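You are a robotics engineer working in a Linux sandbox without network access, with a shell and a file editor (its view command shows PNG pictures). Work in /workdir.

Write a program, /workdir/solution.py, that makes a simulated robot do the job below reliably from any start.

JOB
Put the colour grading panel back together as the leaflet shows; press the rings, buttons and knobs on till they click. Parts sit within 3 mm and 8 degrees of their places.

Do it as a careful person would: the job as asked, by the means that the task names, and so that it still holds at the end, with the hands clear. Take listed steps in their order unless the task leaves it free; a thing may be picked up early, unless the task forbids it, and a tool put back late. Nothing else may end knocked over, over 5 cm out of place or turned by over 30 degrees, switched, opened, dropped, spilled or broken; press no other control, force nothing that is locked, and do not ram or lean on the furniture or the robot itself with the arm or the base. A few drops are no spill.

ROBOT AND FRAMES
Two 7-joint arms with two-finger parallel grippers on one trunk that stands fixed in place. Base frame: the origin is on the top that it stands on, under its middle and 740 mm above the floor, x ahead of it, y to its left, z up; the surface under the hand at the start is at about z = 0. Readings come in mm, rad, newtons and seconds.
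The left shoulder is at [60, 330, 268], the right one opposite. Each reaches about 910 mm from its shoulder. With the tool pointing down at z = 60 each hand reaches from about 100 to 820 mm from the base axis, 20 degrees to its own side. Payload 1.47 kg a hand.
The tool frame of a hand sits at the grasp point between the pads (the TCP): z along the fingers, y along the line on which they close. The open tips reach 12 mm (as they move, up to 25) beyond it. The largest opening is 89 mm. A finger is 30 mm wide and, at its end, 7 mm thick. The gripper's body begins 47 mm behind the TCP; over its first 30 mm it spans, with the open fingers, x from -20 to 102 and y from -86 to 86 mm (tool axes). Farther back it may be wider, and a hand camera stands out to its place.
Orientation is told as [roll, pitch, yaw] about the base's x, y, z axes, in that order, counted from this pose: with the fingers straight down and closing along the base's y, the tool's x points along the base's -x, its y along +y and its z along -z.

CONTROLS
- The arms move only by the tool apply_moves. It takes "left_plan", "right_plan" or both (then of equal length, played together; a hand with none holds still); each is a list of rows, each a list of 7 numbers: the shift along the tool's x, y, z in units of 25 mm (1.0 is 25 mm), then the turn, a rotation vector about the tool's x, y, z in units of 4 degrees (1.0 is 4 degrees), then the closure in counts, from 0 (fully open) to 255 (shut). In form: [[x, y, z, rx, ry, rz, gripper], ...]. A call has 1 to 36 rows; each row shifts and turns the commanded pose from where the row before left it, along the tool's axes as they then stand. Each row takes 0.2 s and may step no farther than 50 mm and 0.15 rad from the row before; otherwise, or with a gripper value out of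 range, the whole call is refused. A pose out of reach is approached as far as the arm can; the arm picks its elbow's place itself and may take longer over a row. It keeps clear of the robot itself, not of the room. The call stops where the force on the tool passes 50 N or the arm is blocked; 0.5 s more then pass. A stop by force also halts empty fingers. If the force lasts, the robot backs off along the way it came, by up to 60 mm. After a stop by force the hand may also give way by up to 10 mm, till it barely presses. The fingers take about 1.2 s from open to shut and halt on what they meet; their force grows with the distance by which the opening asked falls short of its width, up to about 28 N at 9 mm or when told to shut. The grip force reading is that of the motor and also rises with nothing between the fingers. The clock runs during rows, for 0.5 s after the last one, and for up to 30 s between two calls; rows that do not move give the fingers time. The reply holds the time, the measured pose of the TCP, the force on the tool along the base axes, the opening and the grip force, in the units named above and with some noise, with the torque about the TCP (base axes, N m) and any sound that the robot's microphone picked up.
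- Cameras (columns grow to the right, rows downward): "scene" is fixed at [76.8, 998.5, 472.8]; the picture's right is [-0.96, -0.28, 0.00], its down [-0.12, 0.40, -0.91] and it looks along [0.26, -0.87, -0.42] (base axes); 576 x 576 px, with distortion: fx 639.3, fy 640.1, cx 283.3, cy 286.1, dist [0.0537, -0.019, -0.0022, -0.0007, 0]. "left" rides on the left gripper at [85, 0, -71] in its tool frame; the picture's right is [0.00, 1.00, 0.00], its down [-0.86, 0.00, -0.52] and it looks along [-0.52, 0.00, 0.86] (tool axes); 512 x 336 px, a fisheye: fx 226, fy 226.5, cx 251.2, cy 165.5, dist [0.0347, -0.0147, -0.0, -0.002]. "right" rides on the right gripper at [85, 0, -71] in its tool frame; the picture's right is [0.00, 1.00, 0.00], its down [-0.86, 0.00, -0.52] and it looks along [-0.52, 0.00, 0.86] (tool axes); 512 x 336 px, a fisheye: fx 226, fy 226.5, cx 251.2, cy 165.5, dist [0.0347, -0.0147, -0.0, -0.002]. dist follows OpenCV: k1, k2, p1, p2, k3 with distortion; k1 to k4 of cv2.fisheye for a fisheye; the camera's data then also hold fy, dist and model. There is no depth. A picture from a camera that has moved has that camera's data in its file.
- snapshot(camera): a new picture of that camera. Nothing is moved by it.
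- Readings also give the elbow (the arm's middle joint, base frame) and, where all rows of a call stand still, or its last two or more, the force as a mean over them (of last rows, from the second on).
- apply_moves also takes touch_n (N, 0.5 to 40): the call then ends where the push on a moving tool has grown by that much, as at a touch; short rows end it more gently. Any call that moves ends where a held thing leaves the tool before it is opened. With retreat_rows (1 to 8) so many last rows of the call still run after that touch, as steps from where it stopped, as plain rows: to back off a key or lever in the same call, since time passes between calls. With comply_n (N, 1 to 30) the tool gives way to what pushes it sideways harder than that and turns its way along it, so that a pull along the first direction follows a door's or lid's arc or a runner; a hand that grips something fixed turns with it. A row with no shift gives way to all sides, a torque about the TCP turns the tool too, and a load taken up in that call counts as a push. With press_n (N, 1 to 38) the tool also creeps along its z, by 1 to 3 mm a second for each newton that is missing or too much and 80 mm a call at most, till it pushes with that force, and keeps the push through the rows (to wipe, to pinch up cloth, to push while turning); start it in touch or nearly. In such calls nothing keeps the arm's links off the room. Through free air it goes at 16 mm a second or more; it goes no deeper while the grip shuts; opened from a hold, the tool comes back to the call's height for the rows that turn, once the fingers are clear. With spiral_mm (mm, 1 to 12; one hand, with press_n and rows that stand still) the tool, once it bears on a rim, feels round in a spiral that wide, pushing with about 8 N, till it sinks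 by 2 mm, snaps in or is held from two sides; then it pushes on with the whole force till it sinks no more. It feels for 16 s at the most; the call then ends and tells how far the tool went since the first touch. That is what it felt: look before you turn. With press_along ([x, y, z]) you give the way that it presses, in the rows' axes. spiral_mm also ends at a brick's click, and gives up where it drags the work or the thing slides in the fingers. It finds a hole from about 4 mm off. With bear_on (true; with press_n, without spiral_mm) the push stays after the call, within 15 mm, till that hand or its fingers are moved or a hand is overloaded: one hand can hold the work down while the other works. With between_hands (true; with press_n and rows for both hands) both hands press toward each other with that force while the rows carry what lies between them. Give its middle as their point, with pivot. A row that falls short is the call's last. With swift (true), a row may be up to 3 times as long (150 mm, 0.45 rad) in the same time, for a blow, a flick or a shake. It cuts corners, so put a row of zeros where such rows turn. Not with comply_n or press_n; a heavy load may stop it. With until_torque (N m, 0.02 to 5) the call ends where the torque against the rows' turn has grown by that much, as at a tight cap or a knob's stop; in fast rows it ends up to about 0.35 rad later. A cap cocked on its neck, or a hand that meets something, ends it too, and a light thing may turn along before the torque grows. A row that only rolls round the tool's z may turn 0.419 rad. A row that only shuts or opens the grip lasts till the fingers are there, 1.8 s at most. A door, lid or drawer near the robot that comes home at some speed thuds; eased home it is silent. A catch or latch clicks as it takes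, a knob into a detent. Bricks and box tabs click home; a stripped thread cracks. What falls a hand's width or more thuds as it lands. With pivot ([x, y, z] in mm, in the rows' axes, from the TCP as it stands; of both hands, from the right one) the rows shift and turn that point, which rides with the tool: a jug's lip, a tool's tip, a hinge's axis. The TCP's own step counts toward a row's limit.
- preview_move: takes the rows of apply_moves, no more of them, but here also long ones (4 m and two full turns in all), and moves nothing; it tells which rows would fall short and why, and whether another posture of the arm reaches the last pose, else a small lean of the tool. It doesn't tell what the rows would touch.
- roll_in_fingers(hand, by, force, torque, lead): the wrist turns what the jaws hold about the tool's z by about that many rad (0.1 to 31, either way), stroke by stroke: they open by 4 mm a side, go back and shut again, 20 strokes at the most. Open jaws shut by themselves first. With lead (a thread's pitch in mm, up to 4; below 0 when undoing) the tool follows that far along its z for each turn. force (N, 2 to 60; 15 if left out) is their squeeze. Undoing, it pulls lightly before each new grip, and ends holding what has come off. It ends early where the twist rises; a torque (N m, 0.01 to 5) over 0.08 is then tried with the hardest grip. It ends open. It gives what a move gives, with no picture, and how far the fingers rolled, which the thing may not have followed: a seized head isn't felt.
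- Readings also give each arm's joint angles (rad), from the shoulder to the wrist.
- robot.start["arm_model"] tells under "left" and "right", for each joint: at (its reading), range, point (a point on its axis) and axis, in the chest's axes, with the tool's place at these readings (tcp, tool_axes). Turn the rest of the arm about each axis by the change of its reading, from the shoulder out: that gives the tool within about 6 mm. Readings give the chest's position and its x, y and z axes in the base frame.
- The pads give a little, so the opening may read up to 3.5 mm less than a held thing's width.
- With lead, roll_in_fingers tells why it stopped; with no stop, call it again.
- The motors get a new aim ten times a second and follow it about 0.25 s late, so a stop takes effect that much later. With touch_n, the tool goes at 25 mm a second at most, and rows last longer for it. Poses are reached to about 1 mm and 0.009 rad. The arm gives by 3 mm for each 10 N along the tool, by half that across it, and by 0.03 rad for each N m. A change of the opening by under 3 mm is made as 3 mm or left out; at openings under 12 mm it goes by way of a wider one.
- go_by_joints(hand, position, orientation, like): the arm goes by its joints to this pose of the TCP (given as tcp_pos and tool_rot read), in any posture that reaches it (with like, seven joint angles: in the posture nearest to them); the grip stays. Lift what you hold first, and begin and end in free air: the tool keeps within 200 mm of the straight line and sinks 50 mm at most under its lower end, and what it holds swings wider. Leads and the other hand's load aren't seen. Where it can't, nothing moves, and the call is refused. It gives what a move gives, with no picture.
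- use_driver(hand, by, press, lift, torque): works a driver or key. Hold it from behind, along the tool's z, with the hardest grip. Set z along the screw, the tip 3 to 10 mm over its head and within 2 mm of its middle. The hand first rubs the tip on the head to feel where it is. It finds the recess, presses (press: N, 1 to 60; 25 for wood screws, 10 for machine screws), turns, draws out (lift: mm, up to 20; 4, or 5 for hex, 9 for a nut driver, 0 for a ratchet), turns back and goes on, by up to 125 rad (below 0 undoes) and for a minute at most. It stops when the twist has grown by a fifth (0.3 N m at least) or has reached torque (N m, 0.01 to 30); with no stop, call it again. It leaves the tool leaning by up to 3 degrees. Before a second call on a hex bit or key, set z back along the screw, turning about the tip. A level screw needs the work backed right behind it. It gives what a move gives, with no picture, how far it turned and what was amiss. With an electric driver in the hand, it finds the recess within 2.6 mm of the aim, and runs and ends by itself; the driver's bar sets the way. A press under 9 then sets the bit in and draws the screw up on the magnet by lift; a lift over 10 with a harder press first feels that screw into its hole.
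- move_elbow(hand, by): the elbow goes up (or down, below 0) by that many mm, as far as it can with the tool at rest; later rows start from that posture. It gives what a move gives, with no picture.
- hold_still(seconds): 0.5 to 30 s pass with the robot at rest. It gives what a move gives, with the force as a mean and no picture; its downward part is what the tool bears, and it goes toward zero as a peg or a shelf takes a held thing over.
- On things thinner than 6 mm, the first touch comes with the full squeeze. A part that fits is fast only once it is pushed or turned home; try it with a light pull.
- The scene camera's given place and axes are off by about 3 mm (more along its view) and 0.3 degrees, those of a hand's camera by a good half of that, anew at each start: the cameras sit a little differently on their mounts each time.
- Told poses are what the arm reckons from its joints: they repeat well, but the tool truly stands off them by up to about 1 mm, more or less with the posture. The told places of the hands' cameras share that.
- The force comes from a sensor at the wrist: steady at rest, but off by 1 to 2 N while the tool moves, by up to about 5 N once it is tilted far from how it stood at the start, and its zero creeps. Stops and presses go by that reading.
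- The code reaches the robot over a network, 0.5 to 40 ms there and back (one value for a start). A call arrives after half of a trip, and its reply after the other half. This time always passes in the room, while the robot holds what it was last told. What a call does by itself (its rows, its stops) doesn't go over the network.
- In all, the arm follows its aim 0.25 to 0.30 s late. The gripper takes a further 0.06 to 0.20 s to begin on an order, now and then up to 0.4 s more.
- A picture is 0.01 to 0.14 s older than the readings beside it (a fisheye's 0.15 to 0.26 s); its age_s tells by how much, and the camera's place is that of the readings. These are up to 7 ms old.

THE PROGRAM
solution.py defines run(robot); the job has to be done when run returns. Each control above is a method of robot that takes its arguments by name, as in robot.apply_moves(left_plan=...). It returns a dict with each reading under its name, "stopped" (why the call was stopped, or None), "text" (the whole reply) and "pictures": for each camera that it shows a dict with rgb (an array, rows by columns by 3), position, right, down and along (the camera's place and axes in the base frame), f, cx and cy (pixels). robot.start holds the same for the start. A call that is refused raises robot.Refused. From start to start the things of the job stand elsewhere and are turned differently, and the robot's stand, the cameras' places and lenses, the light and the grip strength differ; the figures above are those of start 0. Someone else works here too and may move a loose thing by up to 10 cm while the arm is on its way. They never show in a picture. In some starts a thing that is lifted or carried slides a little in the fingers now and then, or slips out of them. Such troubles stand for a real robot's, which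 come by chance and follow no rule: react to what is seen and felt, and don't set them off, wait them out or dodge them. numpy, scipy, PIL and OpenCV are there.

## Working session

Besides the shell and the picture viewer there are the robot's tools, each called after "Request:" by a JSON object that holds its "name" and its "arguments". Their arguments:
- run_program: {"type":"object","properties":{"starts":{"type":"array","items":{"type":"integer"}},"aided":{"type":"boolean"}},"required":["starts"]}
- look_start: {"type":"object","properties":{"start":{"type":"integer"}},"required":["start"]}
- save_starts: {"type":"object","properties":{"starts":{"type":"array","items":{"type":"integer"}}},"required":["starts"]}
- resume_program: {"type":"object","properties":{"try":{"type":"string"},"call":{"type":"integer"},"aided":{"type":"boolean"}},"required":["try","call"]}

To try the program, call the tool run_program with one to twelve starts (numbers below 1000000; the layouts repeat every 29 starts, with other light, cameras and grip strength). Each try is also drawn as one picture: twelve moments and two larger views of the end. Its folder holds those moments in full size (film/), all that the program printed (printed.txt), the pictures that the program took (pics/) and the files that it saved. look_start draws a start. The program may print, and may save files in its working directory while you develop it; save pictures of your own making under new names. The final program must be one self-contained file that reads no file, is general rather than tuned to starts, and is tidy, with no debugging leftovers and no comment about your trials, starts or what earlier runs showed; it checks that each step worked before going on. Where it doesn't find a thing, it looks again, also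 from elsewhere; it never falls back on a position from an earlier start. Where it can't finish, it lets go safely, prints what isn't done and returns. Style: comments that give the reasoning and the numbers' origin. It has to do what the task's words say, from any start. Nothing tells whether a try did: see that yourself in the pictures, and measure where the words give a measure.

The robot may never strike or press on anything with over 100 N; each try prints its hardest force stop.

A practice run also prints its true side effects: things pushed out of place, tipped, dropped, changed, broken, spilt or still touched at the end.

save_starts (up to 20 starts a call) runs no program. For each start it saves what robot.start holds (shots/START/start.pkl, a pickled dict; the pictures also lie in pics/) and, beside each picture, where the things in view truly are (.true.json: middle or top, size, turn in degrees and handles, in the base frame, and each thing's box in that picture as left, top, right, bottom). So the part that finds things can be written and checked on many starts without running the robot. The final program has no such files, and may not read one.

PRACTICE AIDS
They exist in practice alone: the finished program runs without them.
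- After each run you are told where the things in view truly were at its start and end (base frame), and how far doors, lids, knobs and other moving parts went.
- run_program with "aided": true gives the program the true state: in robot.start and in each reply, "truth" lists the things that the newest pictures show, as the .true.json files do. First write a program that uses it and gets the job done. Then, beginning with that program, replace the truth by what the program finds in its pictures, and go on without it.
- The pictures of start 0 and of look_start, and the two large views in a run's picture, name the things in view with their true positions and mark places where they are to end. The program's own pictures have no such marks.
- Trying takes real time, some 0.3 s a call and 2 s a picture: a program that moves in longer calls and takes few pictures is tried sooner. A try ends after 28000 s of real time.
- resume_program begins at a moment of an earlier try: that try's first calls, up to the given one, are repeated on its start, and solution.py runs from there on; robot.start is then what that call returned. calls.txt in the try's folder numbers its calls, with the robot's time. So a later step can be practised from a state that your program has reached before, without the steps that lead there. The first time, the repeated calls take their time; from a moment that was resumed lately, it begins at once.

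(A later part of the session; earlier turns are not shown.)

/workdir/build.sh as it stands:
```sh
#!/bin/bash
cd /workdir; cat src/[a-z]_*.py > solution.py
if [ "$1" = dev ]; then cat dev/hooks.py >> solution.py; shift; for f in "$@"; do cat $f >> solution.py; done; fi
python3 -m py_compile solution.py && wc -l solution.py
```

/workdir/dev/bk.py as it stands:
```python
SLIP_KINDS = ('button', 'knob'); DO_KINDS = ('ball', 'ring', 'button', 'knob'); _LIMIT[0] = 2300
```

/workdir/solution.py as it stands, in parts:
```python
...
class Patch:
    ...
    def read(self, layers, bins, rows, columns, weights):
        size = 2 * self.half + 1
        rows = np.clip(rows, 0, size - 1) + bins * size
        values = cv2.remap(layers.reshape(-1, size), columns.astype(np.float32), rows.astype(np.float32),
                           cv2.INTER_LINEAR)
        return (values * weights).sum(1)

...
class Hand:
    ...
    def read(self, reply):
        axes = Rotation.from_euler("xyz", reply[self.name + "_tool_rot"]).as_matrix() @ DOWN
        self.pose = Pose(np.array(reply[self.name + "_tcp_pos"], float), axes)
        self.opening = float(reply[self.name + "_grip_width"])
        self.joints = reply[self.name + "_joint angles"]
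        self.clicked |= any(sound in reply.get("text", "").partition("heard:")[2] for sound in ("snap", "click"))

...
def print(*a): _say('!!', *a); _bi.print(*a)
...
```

Request:
{"name": "run_program", "arguments": {"starts": [7,15,20,26,3,12], "aided": true}}

```text
start 7: the program crashed; ended at 0 s after 0 calls; force stops 0; side effects: none; picture: runs/035_start7/film.png
truly, at the start (base frame, mm): grading panel middle [340.0, 50.0, 33.0], turned -90.0 degrees; teal trackball middle [192.0, 191.0, 32.0], turned -79.0 degrees; white trackball middle [445.0, 295.0, 33.0], turned -90.0 degrees; orange trackball middle [275.0, 295.0, 33.0], turned -90.0 degrees; trackball ring middle [311.0, 381.0, 17.0], turned -84.0 degrees; trackball ring middle [360.0, 295.0, 17.0], turned -90.0 degrees; trackball ring middle [450.0, 385.0, 17.0], turned -90.0 degrees; silver panel knob middle [542.0, -254.0, 13.0], turned 170.0 degrees; silver panel knob middle [360.0, -187.0, 19.0], turned -136.0 degrees; red panel knob middle [489.0, -395.0, 10.0], turned -177.0 degrees; green panel knob middle [256.0, -266.0, 19.0], turned -124.0 degrees; blue panel knob middle [399.0, -397.0, 10.0], turned -179.0 degrees; silver panel knob middle [407.0, -202.0, 19.0], turned -46.0 degrees; white panel button middle [298.0, -151.0, 16.0], turned -143.0 degrees; yellow panel button middle [201.0, -266.0, 16.0], turned 88.0 degrees; red panel button middle [286.0, -362.0, 16.0], turned 50.0 degrees
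truly, at the end (base frame, mm): grading panel middle [340.0, 50.0, 33.0], turned -90.0 degrees; teal trackball middle [192.0, 191.0, 32.0], turned -79.0 degrees; white trackball middle [445.0, 295.0, 33.0], turned -90.0 degrees; orange trackball middle [275.0, 295.0, 33.0], turned -90.0 degrees; trackball ring middle [311.0, 381.0, 17.0], turned -84.0 degrees; trackball ring middle [360.0, 295.0, 17.0], turned -90.0 degrees; trackball ring middle [450.0, 385.0, 17.0], turned -90.0 degrees; silver panel knob middle [542.0, -254.0, 13.0], turned 170.0 degrees; silver panel knob middle [360.0, -187.0, 19.0], turned -136.0 degrees; red panel knob middle [489.0, -395.0, 10.0], turned -177.0 degrees; green panel knob middle [256.0, -266.0, 19.0], turned -124.0 degrees; blue panel knob middle [399.0, -397.0, 10.0], turned -179.0 degrees; silver panel knob middle [407.0, -202.0, 19.0], turned -46.0 degrees; white panel button middle [298.0, -151.0, 16.0], turned -143.0 degrees; yellow panel button middle [201.0, -266.0, 16.0], turned 88.0 degrees; red panel button middle [286.0, -362.0, 16.0], turned 50.0 degrees
Traceback (most recent call last):
  File "solution.py", line 2388, in <module>
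    _SLIP = dict(kinds=SLIP_KINDS, done=[])
                       ^^^^^^^^^^
NameError: name 'SLIP_KINDS' is not defined

start 15: the program crashed; ended at 0 s after 0 calls; force stops 0; side effects: none; picture: runs/035_start15/film.png
truly, at the start (base frame, mm): grading panel middle [340.0, 200.0, 33.0], turned -90.0 degrees; teal trackball middle [360.0, 535.0, 33.0], turned -90.0 degrees; white trackball middle [445.0, 445.0, 33.0], turned -90.0 degrees; orange trackball middle [275.0, 445.0, 33.0], turned -90.0 degrees; trackball ring middle [270.0, 535.0, 17.0], turned -90.0 degrees; trackball ring middle [360.0, 445.0, 17.0], turned -90.0 degrees; trackball ring middle [459.0, 549.0, 17.0], turned -42.0 degrees; silver panel knob middle [517.0, -120.0, 19.0], turned 16.0 degrees; silver panel knob middle [474.0, -176.0, 19.0], turned 174.0 degrees; red panel knob middle [505.0, -70.0, 19.0], turned -100.0 degrees; green panel knob middle [252.0, -83.0, 19.0], turned 117.0 degrees; blue panel knob middle [373.0, -178.0, 19.0], turned -102.0 degrees; silver panel knob middle [444.0, -129.0, 19.0], turned 49.0 degrees; white panel button middle [316.0, -239.0, 10.0], turned -154.0 degrees; yellow panel button middle [66.0, -149.0, 6.0], turned -89.0 degrees; red panel button middle [239.0, -121.0, 16.0], turned -86.0 degrees
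truly, at the end (base frame, mm): grading panel middle [340.0, 200.0, 33.0], turned -90.0 degrees; teal trackball middle [360.0, 535.0, 33.0], turned -90.0 degrees; white trackball middle [445.0, 445.0, 33.0], turned -90.0 degrees; orange trackball middle [275.0, 445.0, 33.0], turned -90.0 degrees; trackball ring middle [270.0, 535.0, 17.0], turned -90.0 degrees; trackball ring middle [360.0, 445.0, 17.0], turned -90.0 degrees; trackball ring middle [459.0, 549.0, 17.0], turned -42.0 degrees; silver panel knob middle [517.0, -120.0, 19.0], turned 16.0 degrees; silver panel knob middle [474.0, -176.0, 19.0], turned 174.0 degrees; red panel knob middle [505.0, -70.0, 19.0], turned -100.0 degrees; green panel knob middle [252.0, -83.0, 19.0], turned 117.0 degrees; blue panel knob middle [373.0, -178.0, 19.0], turned -102.0 degrees; silver panel knob middle [444.0, -129.0, 19.0], turned 49.0 degrees; white panel button middle [316.0, -239.0, 10.0], turned -154.0 degrees; yellow panel button middle [66.0, -149.0, 6.0], turned -89.0 degrees; red panel button middle [239.0, -121.0, 16.0], turned -86.0 degrees
Traceback (most recent call last):
  File "solution.py", line 2388, in <module>
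    _SLIP = dict(kinds=SLIP_KINDS, done=[])
                       ^^^^^^^^^^
NameError: name 'SLIP_KINDS' is not defined

start 20: the program crashed; ended at 0 s after 0 calls; force stops 0; side effects: none; picture: runs/035_start20/film.png
truly, at the start (base frame, mm): grading panel middle [340.0, -50.0, 33.0], turned -90.0 degrees; teal trackball middle [360.0, 285.0, 33.0], turned -90.0 degrees; white trackball middle [445.0, 195.0, 33.0], turned -90.0 degrees; orange trackball middle [254.0, 171.0, 32.0], turned -167.0 degrees; trackball ring middle [270.0, 285.0, 17.0], turned -90.0 degrees; trackball ring middle [360.0, 195.0, 17.0], turned -90.0 degrees; trackball ring middle [427.0, 305.0, 17.0], turned 85.0 degrees; silver panel knob middle [512.0, -333.0, 19.0], turned -98.0 degrees; silver panel knob middle [496.0, -375.0, 19.0], turned 114.0 degrees; red panel knob middle [381.0, -301.0, 19.0], turned -22.0 degrees; green panel knob middle [229.0, -490.0, 10.0], turned -180.0 degrees; blue panel knob middle [359.0, -451.0, 19.0], turned 101.0 degrees; silver panel knob middle [446.0, -279.0, 19.0], turned -99.0 degrees; white panel button middle [210.0, -340.0, 16.0], turned 146.0 degrees; yellow panel button middle [249.0, -427.0, 16.0], turned -12.0 degrees; red panel button middle [192.0, -459.0, 16.0], turned -40.0 degrees
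truly, at the end (base frame, mm): grading panel middle [340.0, -50.0, 33.0], turned -90.0 degrees; teal trackball middle [360.0, 285.0, 33.0], turned -90.0 degrees; white trackball middle [445.0, 195.0, 33.0], turned -90.0 degrees; orange trackball middle [254.0, 171.0, 32.0], turned -167.0 degrees; trackball ring middle [270.0, 285.0, 17.0], turned -90.0 degrees; trackball ring middle [360.0, 195.0, 17.0], turned -90.0 degrees; trackball ring middle [427.0, 305.0, 17.0], turned 85.0 degrees; silver panel knob middle [512.0, -333.0, 19.0], turned -98.0 degrees; silver panel knob middle [496.0, -375.0, 19.0], turned 114.0 degrees; red panel knob middle [381.0, -301.0, 19.0], turned -22.0 degrees; green panel knob middle [229.0, -490.0, 10.0], turned -180.0 degrees; blue panel knob middle [359.0, -451.0, 19.0], turned 101.0 degrees; silver panel knob middle [446.0, -279.0, 19.0], turned -99.0 degrees; white panel button middle [210.0, -340.0, 16.0], turned 146.0 degrees; yellow panel button middle [249.0, -427.0, 16.0], turned -12.0 degrees; red panel button middle [192.0, -459.0, 16.0], turned -40.0 degrees
Traceback (most recent call last):
  File "solution.py", line 2388, in <module>
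    _SLIP = dict(kinds=SLIP_KINDS, done=[])
                       ^^^^^^^^^^
NameError: name 'SLIP_KINDS' is not defined

start 26: the program crashed; ended at 0 s after 0 calls; force stops 0; side effects: none; picture: runs/035_start26/film.png
truly, at the start (base frame, mm): grading panel middle [340.0, 0.0, 33.0], turned -90.0 degrees; teal trackball middle [360.0, 335.0, 33.0], turned -90.0 degrees; white trackball middle [445.0, 245.0, 33.0], turned -90.0 degrees; orange trackball middle [222.0, 216.0, 32.0], turned 157.0 degrees; trackball ring middle [270.0, 335.0, 17.0], turned -90.0 degrees; trackball ring middle [360.0, 245.0, 17.0], turned -90.0 degrees; trackball ring middle [450.0, 335.0, 17.0], turned -90.0 degrees; silver panel knob middle [545.0, -267.0, 10.0], turned -90.0 degrees; silver panel knob middle [345.0, -439.0, 10.0], turned 0.0 degrees; red panel knob middle [342.0, -247.0, 19.0], turned 75.0 degrees; green panel knob middle [160.0, -395.0, 9.0], turned 92.0 degrees; blue panel knob middle [494.0, -296.0, 19.0], turned 178.0 degrees; silver panel knob middle [424.0, -347.0, 19.0], turned -96.0 degrees; white panel button middle [199.0, -353.0, 16.0], turned -133.0 degrees; yellow panel button middle [156.0, -262.0, 6.0], turned -57.0 degrees; red panel button middle [301.0, -431.0, 10.0], turned 179.0 degrees
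truly, at the end (base frame, mm): grading panel middle [340.0, 0.0, 33.0], turned -90.0 degrees; teal trackball middle [360.0, 335.0, 33.0], turned -90.0 degrees; white trackball middle [445.0, 245.0, 33.0], turned -90.0 degrees; orange trackball middle [222.0, 216.0, 32.0], turned 157.0 degrees; trackball ring middle [270.0, 335.0, 17.0], turned -90.0 degrees; trackball ring middle [360.0, 245.0, 17.0], turned -90.0 degrees; trackball ring middle [450.0, 335.0, 17.0], turned -90.0 degrees; silver panel knob middle [545.0, -267.0, 10.0], turned -90.0 degrees; silver panel knob middle [345.0, -439.0, 10.0], turned 0.0 degrees; red panel knob middle [342.0, -247.0, 19.0], turned 75.0 degrees; green panel knob middle [160.0, -395.0, 9.0], turned 92.0 degrees; blue panel knob middle [494.0, -296.0, 19.0], turned 178.0 degrees; silver panel knob middle [424.0, -347.0, 19.0], turned -96.0 degrees; white panel button middle [199.0, -353.0, 16.0], turned -133.0 degrees; yellow panel button middle [156.0, -262.0, 6.0], turned -57.0 degrees; red panel button middle [301.0, -431.0, 10.0], turned 179.0 degrees
Traceback (most recent call last):
  File "solution.py", line 2388, in <module>
    _SLIP = dict(kinds=SLIP_KINDS, done=[])
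                       ^^^^^^^^^^
NameError: name 'SLIP_KINDS' is not defined

start 3: the program crashed; ended at 0 s after 0 calls; force stops 0; side effects: none; picture: runs/035_start3/film.png
truly, at the start (base frame, mm): grading panel middle [403.0, 89.0, 33.0], turned 101.0 degrees; teal trackball middle [360.0, 435.0, 33.0], turned -90.0 degrees; white trackball middle [445.0, 345.0, 33.0], turned -90.0 degrees; orange trackball middle [63.0, 234.0, 22.0], turned 178.0 degrees; trackball ring middle [284.0, 428.0, 17.0], turned -49.0 degrees; trackball ring middle [360.0, 345.0, 17.0], turned -90.0 degrees; trackball ring middle [435.0, 445.0, 17.0], turned 102.0 degrees; silver panel knob middle [435.0, -187.0, 19.0], turned 167.0 degrees; silver panel knob middle [492.0, -311.0, 19.0], turned -38.0 degrees; red panel knob middle [416.0, -291.0, 19.0], turned 35.0 degrees; green panel knob middle [248.0, -287.0, 19.0], turned -14.0 degrees; blue panel knob middle [410.0, -135.0, 19.0], turned 150.0 degrees; silver panel knob middle [473.0, -247.0, 19.0], turned 2.0 degrees; white panel button middle [218.0, -209.0, 16.0], turned 138.0 degrees; yellow panel button middle [193.0, -268.0, 16.0], turned 8.0 degrees; red panel button middle [308.0, -309.0, 16.0], turned -29.0 degrees
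truly, at the end (base frame, mm): grading panel middle [403.0, 89.0, 33.0], turned 101.0 degrees; teal trackball middle [360.0, 435.0, 33.0], turned -90.0 degrees; white trackball middle [445.0, 345.0, 33.0], turned -90.0 degrees; orange trackball middle [63.0, 234.0, 22.0], turned 178.0 degrees; trackball ring middle [284.0, 428.0, 17.0], turned -49.0 degrees; trackball ring middle [360.0, 345.0, 17.0], turned -90.0 degrees; trackball ring middle [435.0, 445.0, 17.0], turned 102.0 degrees; silver panel knob middle [435.0, -187.0, 19.0], turned 167.0 degrees; silver panel knob middle [492.0, -311.0, 19.0], turned -38.0 degrees; red panel knob middle [416.0, -291.0, 19.0], turned 35.0 degrees; green panel knob middle [248.0, -287.0, 19.0], turned -14.0 degrees; blue panel knob middle [410.0, -135.0, 19.0], turned 150.0 degrees; silver panel knob middle [473.0, -247.0, 19.0], turned 2.0 degrees; white panel button middle [218.0, -209.0, 16.0], turned 138.0 degrees; yellow panel button middle [193.0, -268.0, 16.0], turned 8.0 degrees; red panel button middle [308.0, -309.0, 16.0], turned -29.0 degrees
Traceback (most recent call last):
  File "solution.py", line 2388, in <module>
    _SLIP = dict(kinds=SLIP_KINDS, done=[])
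                       ^^^^^^^^^^
NameError: name 'SLIP_KINDS' is not defined

start 12: the program crashed; ended at 0 s after 0 calls; force stops 0; side effects: none; picture: runs/035_start12/film.png
truly, at the start (base frame, mm): grading panel middle [353.0, 86.0, 33.0], turned -87.0 degrees; teal trackball middle [360.0, 435.0, 33.0], turned -90.0 degrees; white trackball middle [445.0, 345.0, 33.0], turned -90.0 degrees; orange trackball middle [190.0, 230.0, 32.0], turned -2.0 degrees; trackball ring middle [281.0, 447.0, 17.0], turned 49.0 degrees; trackball ring middle [360.0, 345.0, 17.0], turned -90.0 degrees; trackball ring middle [450.0, 435.0, 17.0], turned -90.0 degrees; silver panel knob middle [527.0, -235.0, 19.0], turned -18.0 degrees; silver panel knob middle [373.0, -120.0, 19.0], turned 38.0 degrees; red panel knob middle [395.0, -174.0, 19.0], turned 56.0 degrees; green panel knob middle [307.0, -283.0, 19.0], turned -33.0 degrees; blue panel knob middle [378.0, -262.0, 19.0], turned 44.0 degrees; silver panel knob middle [512.0, -298.0, 19.0], turned -28.0 degrees; white panel button middle [250.0, -307.0, 16.0], turned 127.0 degrees; yellow panel button middle [281.0, -143.0, 16.0], turned 38.0 degrees; red panel button middle [199.0, -269.0, 16.0], turned 72.0 degrees
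truly, at the end (base frame, mm): grading panel middle [353.0, 86.0, 33.0], turned -87.0 degrees; teal trackball middle [360.0, 435.0, 33.0], turned -90.0 degrees; white trackball middle [445.0, 345.0, 33.0], turned -90.0 degrees; orange trackball middle [190.0, 230.0, 32.0], turned -2.0 degrees; trackball ring middle [281.0, 447.0, 17.0], turned 49.0 degrees; trackball ring middle [360.0, 345.0, 17.0], turned -90.0 degrees; trackball ring middle [450.0, 435.0, 17.0], turned -90.0 degrees; silver panel knob middle [527.0, -235.0, 19.0], turned -18.0 degrees; silver panel knob middle [373.0, -120.0, 19.0], turned 38.0 degrees; red panel knob middle [395.0, -174.0, 19.0], turned 56.0 degrees; green panel knob middle [307.0, -283.0, 19.0], turned -33.0 degrees; blue panel knob middle [378.0, -262.0, 19.0], turned 44.0 degrees; silver panel knob middle [512.0, -298.0, 19.0], turned -28.0 degrees; white panel button middle [250.0, -307.0, 16.0], turned 127.0 degrees; yellow panel button middle [281.0, -143.0, 16.0], turned 38.0 degrees; red panel button middle [199.0, -269.0, 16.0], turned 72.0 degrees
Traceback (most recent call last):
  File "solution.py", line 2388, in <module>
    _SLIP = dict(kinds=SLIP_KINDS, done=[])
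                       ^^^^^^^^^^
NameError: name 'SLIP_KINDS' is not defined
```

```bash
cd /workdir; ./build.sh dev dev/bk.py dev/slip.py; mkdir -p /tmp/t && cd /tmp/t && python3 -c "import runpy; print(runpy.run_path('/workdir/solution.py')['SLIP_KINDS'])"
```

```text
2414 solution.py
('button', 'knob')
```

Request:
{"name": "run_program", "arguments": {"starts": [7,15,20,26,3,12], "aided": true}}

```text
start 7: the program ran to its end; ended at 1326 s after 908 calls; force stops 0; side effects: none; picture: runs/036_start7/film.png
truly, at the start (base frame, mm): grading panel middle [340.0, 50.0, 33.0], turned -90.0 degrees; teal trackball middle [192.0, 191.0, 32.0], turned -79.0 degrees; white trackball middle [445.0, 295.0, 33.0], turned -90.0 degrees; orange trackball middle [275.0, 295.0, 33.0], turned -90.0 degrees; trackball ring middle [311.0, 381.0, 17.0], turned -84.0 degrees; trackball ring middle [360.0, 295.0, 17.0], turned -90.0 degrees; trackball ring middle [450.0, 385.0, 17.0], turned -90.0 degrees; silver panel knob middle [542.0, -254.0, 13.0], turned 170.0 degrees; silver panel knob middle [360.0, -187.0, 19.0], turned -136.0 degrees; red panel knob middle [489.0, -395.0, 10.0], turned -177.0 degrees; green panel knob middle [256.0, -266.0, 19.0], turned -124.0 degrees; blue panel knob middle [399.0, -397.0, 10.0], turned -179.0 degrees; silver panel knob middle [407.0, -202.0, 19.0], turned -46.0 degrees; white panel button middle [298.0, -151.0, 16.0], turned -143.0 degrees; yellow panel button middle [201.0, -266.0, 16.0], turned 88.0 degrees; red panel button middle [286.0, -362.0, 16.0], turned 50.0 degrees
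truly, at the end (base frame, mm): grading panel middle [338.0, 49.0, 33.0], turned -90.0 degrees; teal trackball middle [293.0, 164.0, 42.0], turned -104.0 degrees; white trackball middle [293.0, 49.0, 42.0], turned -150.0 degrees; orange trackball middle [292.0, -66.0, 42.0], turned -7.0 degrees; trackball ring middle [292.0, 49.0, 51.0], turned -64.0 degrees; trackball ring middle [292.0, 164.0, 51.0], turned -130.0 degrees; trackball ring middle [292.0, -66.0, 51.0], turned -150.0 degrees; silver panel knob middle [410.0, -91.0, 53.0], turned -28.0 degrees; silver panel knob middle [410.0, 189.0, 53.0], turned -13.0 degrees; red panel knob middle [410.0, 77.0, 53.0], turned -91.0 degrees; green panel knob middle [410.0, 21.0, 53.0], turned -24.0 degrees; blue panel knob middle [410.0, -35.0, 53.0], turned 10.0 degrees; silver panel knob middle [410.0, 133.0, 53.0], turned -14.0 degrees; white panel button middle [360.0, 161.0, 51.0], turned -90.0 degrees; yellow panel button middle [360.0, 105.0, 51.0], turned -90.0 degrees; red panel button middle [360.0, 49.0, 51.0], turned 90.0 degrees
white button: the white button has slipped out of the fingers
yellow button: the yellow button has slipped out of the fingers
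yellow button: the yellow button has slipped out of the fingers
red button: the red button has slipped out of the fingers
green button: the green button has slipped out of the fingers
white button: the white button has slipped out of the fingers
silver knob: the silver knob has slipped out of the fingers
silver knob: the silver knob has slipped out of the fingers
red knob: the red knob has slipped out of the fingers
green knob: the green knob has slipped out of the fingers
blue knob: the blue knob has slipped out of the fingers
silver knob: the silver knob has slipped out of the fingers
The panel is put together.
clock 1326 calls 908 pics 164 real 2280 cpu 113

start 15: the program ran to its end; ended at 1221 s after 819 calls; force stops 0; side effects: none; picture: runs/036_start15/film.png
truly, at the start (base frame, mm): grading panel middle [340.0, 200.0, 33.0], turned -90.0 degrees; teal trackball middle [360.0, 535.0, 33.0], turned -90.0 degrees; white trackball middle [445.0, 445.0, 33.0], turned -90.0 degrees; orange trackball middle [275.0, 445.0, 33.0], turned -90.0 degrees; trackball ring middle [270.0, 535.0, 17.0], turned -90.0 degrees; trackball ring middle [360.0, 445.0, 17.0], turned -90.0 degrees; trackball ring middle [459.0, 549.0, 17.0], turned -42.0 degrees; silver panel knob middle [517.0, -120.0, 19.0], turned 16.0 degrees; silver panel knob middle [474.0, -176.0, 19.0], turned 174.0 degrees; red panel knob middle [505.0, -70.0, 19.0], turned -100.0 degrees; green panel knob middle [252.0, -83.0, 19.0], turned 117.0 degrees; blue panel knob middle [373.0, -178.0, 19.0], turned -102.0 degrees; silver panel knob middle [444.0, -129.0, 19.0], turned 49.0 degrees; white panel button middle [316.0, -239.0, 10.0], turned -154.0 degrees; yellow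 panel button middle [66.0, -149.0, 6.0], turned -89.0 degrees; red panel button middle [239.0, -121.0, 16.0], turned -86.0 degrees
truly, at the end (base frame, mm): grading panel middle [340.0, 200.0, 33.0], turned -90.0 degrees; teal trackball middle [294.0, 315.0, 42.0], turned -130.0 degrees; white trackball middle [294.0, 200.0, 42.0], turned -130.0 degrees; orange trackball middle [293.0, 85.0, 42.0], turned -33.0 degrees; trackball ring middle [294.0, 85.0, 51.0], turned 170.0 degrees; trackball ring middle [293.0, 315.0, 51.0], turned -110.0 degrees; trackball ring middle [294.0, 200.0, 51.0], turned -103.0 degrees; silver panel knob middle [412.0, 60.0, 53.0], turned 135.0 degrees; silver panel knob middle [411.0, 284.0, 53.0], turned 159.0 degrees; red panel knob middle [412.0, 228.0, 53.0], turned -90.0 degrees; green panel knob middle [412.0, 172.0, 53.0], turned 178.0 degrees; blue panel knob middle [412.0, 116.0, 53.0], turned -175.0 degrees; silver panel knob middle [411.0, 340.0, 53.0], turned -64.0 degrees; white panel button middle [362.0, 88.0, 51.0], turned -89.0 degrees; yellow panel button middle [362.0, 256.0, 51.0], turned 90.0 degrees; red panel button middle [362.0, 200.0, 51.0], turned -90.0 degrees
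white button: the white button has slipped out of the fingers
yellow button: the yellow button has slipped out of the fingers
red button: the red button has slipped out of the fingers
green button: the green button has slipped out of the fingers
white button: the white button has slipped out of the fingers
silver knob: the silver knob has slipped out of the fingers
silver knob: the silver knob has slipped out of the fingers
red knob: the red knob has slipped out of the fingers
green knob: the green knob has slipped out of the fingers
blue knob: the blue knob has slipped out of the fingers
blue knob: the blue knob has slipped out of the fingers
silver knob: the silver knob has slipped out of the fingers
The panel is put together.
clock 1221 calls 819 pics 147 real 2096 cpu 89

start 20: the program ran to its end; ended at 1324 s after 886 calls; force stops 0; side effects: none; picture: runs/036_start20/film.png
truly, at the start (base frame, mm): grading panel middle [340.0, -50.0, 33.0], turned -90.0 degrees; teal trackball middle [360.0, 285.0, 33.0], turned -90.0 degrees; white trackball middle [445.0, 195.0, 33.0], turned -90.0 degrees; orange trackball middle [254.0, 171.0, 32.0], turned -167.0 degrees; trackball ring middle [270.0, 285.0, 17.0], turned -90.0 degrees; trackball ring middle [360.0, 195.0, 17.0], turned -90.0 degrees; trackball ring middle [427.0, 305.0, 17.0], turned 85.0 degrees; silver panel knob middle [512.0, -333.0, 19.0], turned -98.0 degrees; silver panel knob middle [496.0, -375.0, 19.0], turned 114.0 degrees; red panel knob middle [381.0, -301.0, 19.0], turned -22.0 degrees; green panel knob middle [229.0, -490.0, 10.0], turned -180.0 degrees; blue panel knob middle [359.0, -451.0, 19.0], turned 101.0 degrees; silver panel knob middle [446.0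, -279.0, 19.0], turned -99.0 degrees; white panel button middle [210.0, -340.0, 16.0], turned 146.0 degrees; yellow panel button middle [249.0, -427.0, 16.0], turned -12.0 degrees; red panel button middle [192.0, -459.0, 16.0], turned -40.0 degrees
truly, at the end (base frame, mm): grading panel middle [338.0, -51.0, 33.0], turned -90.0 degrees; teal trackball middle [292.0, 64.0, 42.0], turned -170.0 degrees; white trackball middle [292.0, -52.0, 42.0], turned -110.0 degrees; orange trackball middle [292.0, -167.0, 42.0], turned -91.0 degrees; trackball ring middle [292.0, -51.0, 51.0], turned -150.0 degrees; trackball ring middle [291.0, 64.0, 51.0], turned -150.0 degrees; trackball ring middle [292.0, -166.0, 51.0], turned 21.0 degrees; silver panel knob middle [410.0, 33.0, 53.0], turned 41.0 degrees; silver panel knob middle [409.0, 89.0, 53.0], turned 175.0 degrees; red panel knob middle [410.0, -23.0, 53.0], turned 173.0 degrees; green panel knob middle [410.0, -79.0, 53.0], turned 1.0 degrees; blue panel knob middle [410.0, -135.0, 53.0], turned -149.0 degrees; silver panel knob middle [410.0, -191.0, 53.0], turned -70.0 degrees; white panel button middle [360.0, -163.0, 51.0], turned -180.0 degrees; yellow panel button middle [360.0, 5.0, 51.0], turned 90.0 degrees; red panel button middle [360.0, -51.0, 51.0], turned -180.0 degrees
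white button: the white button has slipped out of the fingers
yellow button: the yellow button has slipped out of the fingers
red button: the red button has slipped out of the fingers
green button: the green button has slipped out of the fingers
white button: the white button is no longer where it was
white button: the white button has slipped out of the fingers
silver knob: the silver knob has slipped out of the fingers
silver knob: the silver knob has slipped out of the fingers
red knob: the red knob has slipped out of the fingers
green knob: the green knob has slipped out of the fingers
blue knob: the blue knob has slipped out of the fingers
silver knob: the silver knob has slipped out of the fingers
silver knob: the silver knob has slipped out of the fingers
The panel is put together.
clock 1324 calls 886 pics 159 real 2423 cpu 86

start 26: the program ran to its end; ended at 1329 s after 911 calls; force stops 0; side effects: none; picture: runs/036_start26/film.png
truly, at the start (base frame, mm): grading panel middle [340.0, 0.0, 33.0], turned -90.0 degrees; teal trackball middle [360.0, 335.0, 33.0], turned -90.0 degrees; white trackball middle [445.0, 245.0, 33.0], turned -90.0 degrees; orange trackball middle [222.0, 216.0, 32.0], turned 157.0 degrees; trackball ring middle [270.0, 335.0, 17.0], turned -90.0 degrees; trackball ring middle [360.0, 245.0, 17.0], turned -90.0 degrees; trackball ring middle [450.0, 335.0, 17.0], turned -90.0 degrees; silver panel knob middle [545.0, -267.0, 10.0], turned -90.0 degrees; silver panel knob middle [345.0, -439.0, 10.0], turned 0.0 degrees; red panel knob middle [342.0, -247.0, 19.0], turned 75.0 degrees; green panel knob middle [160.0, -395.0, 9.0], turned 92.0 degrees; blue panel knob middle [494.0, -296.0, 19.0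], turned 178.0 degrees; silver panel knob middle [424.0, -347.0, 19.0], turned -96.0 degrees; white panel button middle [199.0, -353.0, 16.0], turned -133.0 degrees; yellow panel button middle [156.0, -262.0, 6.0], turned -57.0 degrees; red panel button middle [301.0, -431.0, 10.0], turned 179.0 degrees
truly, at the end (base frame, mm): grading panel middle [339.0, -1.0, 33.0], turned -90.0 degrees; teal trackball middle [293.0, 115.0, 42.0], turned -151.0 degrees; white trackball middle [294.0, 0.0, 42.0], turned -151.0 degrees; orange trackball middle [293.0, -116.0, 42.0], turned -125.0 degrees; trackball ring middle [293.0, -1.0, 51.0], turned -170.0 degrees; trackball ring middle [293.0, 114.0, 51.0], turned -130.0 degrees; trackball ring middle [293.0, -116.0, 51.0], turned -150.0 degrees; silver panel knob middle [411.0, -141.0, 53.0], turned -110.0 degrees; silver panel knob middle [411.0, 83.0, 53.0], turned -34.0 degrees; red panel knob middle [411.0, 27.0, 53.0], turned 74.0 degrees; green panel knob middle [411.0, -29.0, 53.0], turned -68.0 degrees; blue panel knob middle [411.0, -85.0, 53.0], turned -33.0 degrees; silver panel knob middle [411.0, 139.0, 53.0], turned 79.0 degrees; white panel button middle [361.0, -113.0, 51.0], turned -90.0 degrees; yellow panel button middle [361.0, 55.0, 51.0], turned 0.0 degrees; red panel button middle [361.0, -1.0, 51.0], turned -90.0 degrees
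white button: the white button has slipped out of the fingers
yellow button: the yellow button has slipped out of the fingers
red button: the red button has slipped out of the fingers
green button: the green button has slipped out of the fingers
white button: the white button has slipped out of the fingers
silver knob: the silver knob has slipped out of the fingers
silver knob: the silver knob has slipped out of the fingers
red knob: the red knob has slipped out of the fingers
green knob: the green knob has slipped out of the fingers
blue knob: the blue knob has slipped out of the fingers
silver knob: the silver knob has slipped out of the fingers
The panel is put together.
clock 1329 calls 911 pics 163 real 2340 cpu 92

start 3: the program ran to its end; ended at 1022 s after 717 calls; force stops 0; side effects: none; picture: runs/036_start3/film.png
truly, at the start (base frame, mm): grading panel middle [403.0, 89.0, 33.0], turned 101.0 degrees; teal trackball middle [360.0, 435.0, 33.0], turned -90.0 degrees; white trackball middle [445.0, 345.0, 33.0], turned -90.0 degrees; orange trackball middle [63.0, 234.0, 22.0], turned 178.0 degrees; trackball ring middle [284.0, 428.0, 17.0], turned -49.0 degrees; trackball ring middle [360.0, 345.0, 17.0], turned -90.0 degrees; trackball ring middle [435.0, 445.0, 17.0], turned 102.0 degrees; silver panel knob middle [435.0, -187.0, 19.0], turned 167.0 degrees; silver panel knob middle [492.0, -311.0, 19.0], turned -38.0 degrees; red panel knob middle [416.0, -291.0, 19.0], turned 35.0 degrees; green panel knob middle [248.0, -287.0, 19.0], turned -14.0 degrees; blue panel knob middle [410.0, -135.0, 19.0], turned 150.0 degrees; silver panel knob middle [473.0, -247.0, 19.0], turned 2.0 degrees; white panel button middle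 [218.0, -209.0, 16.0], turned 138.0 degrees; yellow panel button middle [193.0, -268.0, 16.0], turned 8.0 degrees; red panel button middle [308.0, -309.0, 16.0], turned -29.0 degrees
truly, at the end (base frame, mm): grading panel middle [402.0, 89.0, 33.0], turned 101.0 degrees; teal trackball middle [468.0, -16.0, 42.0], turned -150.0 degrees; white trackball middle [447.0, 97.0, 42.0], turned -130.0 degrees; orange trackball middle [426.0, 210.0, 42.0], turned 150.0 degrees; trackball ring middle [468.0, -16.0, 51.0], turned -131.0 degrees; trackball ring middle [426.0, 210.0, 51.0], turned -130.0 degrees; trackball ring middle [447.0, 97.0, 51.0], turned 42.0 degrees; silver panel knob middle [305.0, 213.0, 53.0], turned -174.0 degrees; silver panel knob middle [357.0, -62.0, 53.0], turned -21.0 degrees; red panel knob middle [336.0, 48.0, 53.0], turned 26.0 degrees; green panel knob middle [326.0, 103.0, 53.0], turned -107.0 degrees; blue panel knob middle [316.0, 158.0, 53.0], turned 65.0 degrees; silver panel knob middle [346.0, -7.0, 53.0], turned 23.0 degrees; white panel button middle [360.0, 195.0, 51.0], turned -170.0 degrees; yellow panel button middle [390.0, 30.0, 51.0], turned 101.0 degrees; red panel button middle [380.0, 85.0, 51.0], turned 11.0 degrees
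white button: the white button has slipped out of the fingers
green button: the green button has slipped out of the fingers
red button: the red button has slipped out of the fingers
yellow button: the yellow button has slipped out of the fingers
white button: the white button has slipped out of the fingers
silver knob: the silver knob has slipped out of the fingers
blue knob: the blue knob has slipped out of the fingers
green knob: the green knob has slipped out of the fingers
red knob: the red knob has slipped out of the fingers
silver knob: the silver knob has slipped out of the fingers
silver knob: the silver knob has slipped out of the fingers
The panel is put together.
clock 1022 calls 717 pics 136 real 1819 cpu 87

start 12: the program ran to its end; ended at 1092 s after 748 calls; force stops 0; side effects: none; picture: runs/036_start12/film.png
truly, at the start (base frame, mm): grading panel middle [353.0, 86.0, 33.0], turned -87.0 degrees; teal trackball middle [360.0, 435.0, 33.0], turned -90.0 degrees; white trackball middle [445.0, 345.0, 33.0], turned -90.0 degrees; orange trackball middle [190.0, 230.0, 32.0], turned -2.0 degrees; trackball ring middle [281.0, 447.0, 17.0], turned 49.0 degrees; trackball ring middle [360.0, 345.0, 17.0], turned -90.0 degrees; trackball ring middle [450.0, 435.0, 17.0], turned -90.0 degrees; silver panel knob middle [527.0, -235.0, 19.0], turned -18.0 degrees; silver panel knob middle [373.0, -120.0, 19.0], turned 38.0 degrees; red panel knob middle [395.0, -174.0, 19.0], turned 56.0 degrees; green panel knob middle [307.0, -283.0, 19.0], turned -33.0 degrees; blue panel knob middle [378.0, -262.0, 19.0], turned 44.0 degrees; silver panel knob middle [512.0, -298.0, 19.0], turned -28.0 degrees; white panel button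 middle [250.0, -307.0, 16.0], turned 127.0 degrees; yellow panel button middle [281.0, -143.0, 16.0], turned 38.0 degrees; red panel button middle [199.0, -269.0, 16.0], turned 72.0 degrees
truly, at the end (base frame, mm): grading panel middle [352.0, 84.0, 33.0], turned -87.0 degrees; teal trackball middle [301.0, 197.0, 42.0], turned -151.0 degrees; white trackball middle [306.0, 82.0, 42.0], turned -70.0 degrees; orange trackball middle [312.0, -33.0, 42.0], turned 38.0 degrees; trackball ring middle [306.0, 82.0, 51.0], turned -51.0 degrees; trackball ring middle [301.0, 197.0, 51.0], turned -130.0 degrees; trackball ring middle [312.0, -33.0, 51.0], turned -90.0 degrees; silver panel knob middle [431.0, -52.0, 53.0], turned 62.0 degrees; silver panel knob middle [420.0, 171.0, 53.0], turned 143.0 degrees; red panel knob middle [423.0, 115.0, 53.0], turned 37.0 degrees; green panel knob middle [425.0, 60.0, 53.0], turned -137.0 degrees; blue panel knob middle [428.0, 4.0, 53.0], turned -145.0 degrees; silver panel knob middle [418.0, 227.0, 53.0], turned 132.0 degrees; white panel button middle [379.0, -27.0, 51.0], turned -178.0 degrees; yellow panel button middle [372.0, 141.0, 51.0], turned 93.0 degrees; red panel button middle [374.0, 85.0, 51.0], turned 3.0 degrees
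white button: the white button has slipped out of the fingers
yellow button: the yellow button has slipped out of the fingers
red button: the red button has slipped out of the fingers
green button: the green button has slipped out of the fingers
white button: the white button is no longer where it was
white button: the white button has slipped out of the fingers
silver knob: the silver knob has slipped out of the fingers
silver knob: the silver knob has slipped out of the fingers
red knob: the red knob has slipped out of the fingers
green knob: the green knob has slipped out of the fingers
blue knob: the blue knob has slipped out of the fingers
silver knob: the silver knob has slipped out of the fingers
The panel is put together.
clock 1092 calls 748 pics 140 real 1957 cpu 88
```

```bash
cd /workdir && ./build.sh && wc -l solution.py && tail -30 solution.py && grep -n -i -E "hook|inject|debug|truth|open\(|pickle|imwrite|trial|start [0-9]|run 0" solution.py | head -30; python3 -c "import ast;ast.parse(open('solution.py').read());print('ok')"; diff <(cat x/final_v1.py) solution.py
```

```text
2293 solution.py
2293 solution.py
                with contextlib.suppress(Trouble):
                    self.inspect()
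                if not any(self.to_do([kind])):
                    break

    def to_do(self, kinds):
        """Yields the empty seats of these kinds. Each kind begins at the end far from where its parts lie,
        so that nothing is carried over a part. A ring would lock its ball out, so it waits for it."""
        for kind in kinds:
            source = np.mean([part.middle for part in self.room.loose if part.kind == kind] or [np.zeros(3)], 0)
            for seat in sorted(self.seats, key=lambda seat: -norm(self.room.panel.place(seat.uv) - source)):
                waits = any(s.kind == "ball" and s.uv == seat.uv and not s.filled for s in self.seats if s is not seat)
                if seat.kind == kind and not seat.filled and not waits:
                    yield seat


def run(robot):
    job = Job(robot)
    try:
        job.assemble()
    except Exception as trouble:
        # Whatever has gone wrong, the hands still have to be emptied and cleared.
        print(f"Stopped: {trouble!r}")
    for hand in job.hands:
        with contextlib.suppress(Trouble, robot.Refused):
            if hand.held:
                job.put_aside(hand)
            job.park(hand)
    missing = [f"{seat.colour} {seat.kind}" for seat in job.seats if not seat.filled]
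    print("Not done: " + ", ".join(missing) if missing else "The panel is put together.")
ok
1227a1228,1232
>     def twist_strain(self, pose):
>         """A cost for poses near the ends of the last joint, which turns 3.05 rad either way."""
>         twist = abs(self.twist(pose))
>         return 2 * max(twist - 1.7, 0) + 10 * max(twist - 2.6, 0)
> 
1231c1236
<         the elbow turned inward); the last joint turns 3.05 rad either way. The preview has the last word."""
---
>         the elbow turned inward). The preview has the last word."""
1233c1238
<         near, far, twist = self.radius(wrist), norm(wrist - at_height(self.base, 268.0)), abs(self.twist(pose))
---
>         near, far = self.radius(wrist), norm(wrist - at_height(self.base, 268.0))
1238c1243
<                 + 2 * max(twist - 1.7, 0) + 10 * max(twist - 2.6, 0))
---
>                 + self.twist_strain(pose))
1391a1397
>     set_downs: int = 0         # how often its part was set down to be taken anew
1594c1600
< def grasps(hand, room, part, reaches_seat, failed):
---
> def grasps(hand, room, part, reaches_seat, set_downs, failed):
1596a1603,1605
>     # The price of each further grasp. Two set-downs turn any part upright; after more, an awkward
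>     # grasp that gets on is better than going round in circles.
>     detour = 12 + 4 * max(set_downs - 2, 0)
1626c1635
<                     price += 12 * (1 + more) + 5 * tipping + 0.7 * max(fall, 0) + abs(down_pitch)
---
>                     price += detour * (1 + more) + 5 * tipping + 0.7 * max(fall, 0) + abs(down_pitch)
1643c1652
<     pitch = setting_down(hand.held)[0]
---
>     pitch, _, more = setting_down(hand.held)
1658a1668,1670
>             if strain is not None and more == 1:
>                 # Left on its side, it has to be taken next with the camera at its top's end.
>                 strain += taker.twist_strain(Pose(spot, attitude(heading(-axes @ hand.held.axes[:, 2]))))
1947c1959
<             return grasps(hand, self.room, part, self.reaches(hand, seat), failed)
---
>             return grasps(hand, self.room, part, self.reaches(hand, seat), seat.set_downs, failed)
2046a2059
>         seat.set_downs += 1
```

```bash
cd /workdir && ls runs | tail -20; for d in runs/036_start*; do echo $d; cat $d/printed.txt | grep -v -E "^\s*$" | cut -c1-150 | sort | uniq -c | sort -rn | head -8; done
```

```text
032_start94
032_start95
032_start96
032_start97
032_start98
032_start99
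033_start99
034_start94
035_start12
035_start15
035_start20
035_start26
035_start3
035_start7
036_start12
036_start15
036_start20
036_start26
036_start3
036_start7
runs/036_start12
      3 silver knob: the silver knob has slipped out of the fingers
      2 white button: the white button has slipped out of the fingers
      1 yellow button: the yellow button has slipped out of the fingers
      1 white button: the white button is no longer where it was
      1 red knob: the red knob has slipped out of the fingers
      1 red button: the red button has slipped out of the fingers
      1 green knob: the green knob has slipped out of the fingers
      1 green button: the green button has slipped out of the fingers
runs/036_start15
      3 silver knob: the silver knob has slipped out of the fingers
      2 white button: the white button has slipped out of the fingers
      2 blue knob: the blue knob has slipped out of the fingers
      1 yellow button: the yellow button has slipped out of the fingers
      1 red knob: the red knob has slipped out of the fingers
      1 red button: the red button has slipped out of the fingers
      1 green knob: the green knob has slipped out of the fingers
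      1 green button: the green button has slipped out of the fingers
runs/036_start20
      4 silver knob: the silver knob has slipped out of the fingers
      2 white button: the white button has slipped out of the fingers
      1 yellow button: the yellow button has slipped out of the fingers
      1 white button: the white button is no longer where it was
      1 red knob: the red knob has slipped out of the fingers
      1 red button: the red button has slipped out of the fingers
      1 green knob: the green knob has slipped out of the fingers
      1 green button: the green button has slipped out of the fingers
runs/036_start26
      3 silver knob: the silver knob has slipped out of the fingers
      2 white button: the white button has slipped out of the fingers
      1 yellow button: the yellow button has slipped out of the fingers
      1 red knob: the red knob has slipped out of the fingers
      1 red button: the red button has slipped out of the fingers
      1 green knob: the green knob has slipped out of the fingers
      1 green button: the green button has slipped out of the fingers
      1 clock 1329 calls 911 pics 163 real 2340 cpu 92
runs/036_start3
      3 silver knob: the silver knob has slipped out of the fingers
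      2 white button: the white button has slipped out of the fingers
      1 yellow button: the yellow button has slipped out of the fingers
      1 red knob: the red knob has slipped out of the fingers
      1 red button: the red button has slipped out of the fingers
      1 green knob: the green knob has slipped out of the fingers
      1 green button: the green button has slipped out of the fingers
      1 clock 1022 calls 717 pics 136 real 1819 cpu 87
runs/036_start7
      3 silver knob: the silver knob has slipped out of the fingers
      2 yellow button: the yellow button has slipped out of the fingers
      2 white button: the white button has slipped out of the fingers
      1 red knob: the red knob has slipped out of the fingers
      1 red button: the red button has slipped out of the fingers
      1 green knob: the green knob has slipped out of the fingers
      1 green button: the green button has slipped out of the fingers
      1 clock 1326 calls 908 pics 164 real 2280 cpu 113
```

```bash
cd /workdir && cp solution.py x/final_v2.py && rm -rf x/src_v2 && cp -r src x/src_v2 && md5sum solution.py
```

```text
c01cdd0058a994126c54f563f7bcd494  solution.py
```

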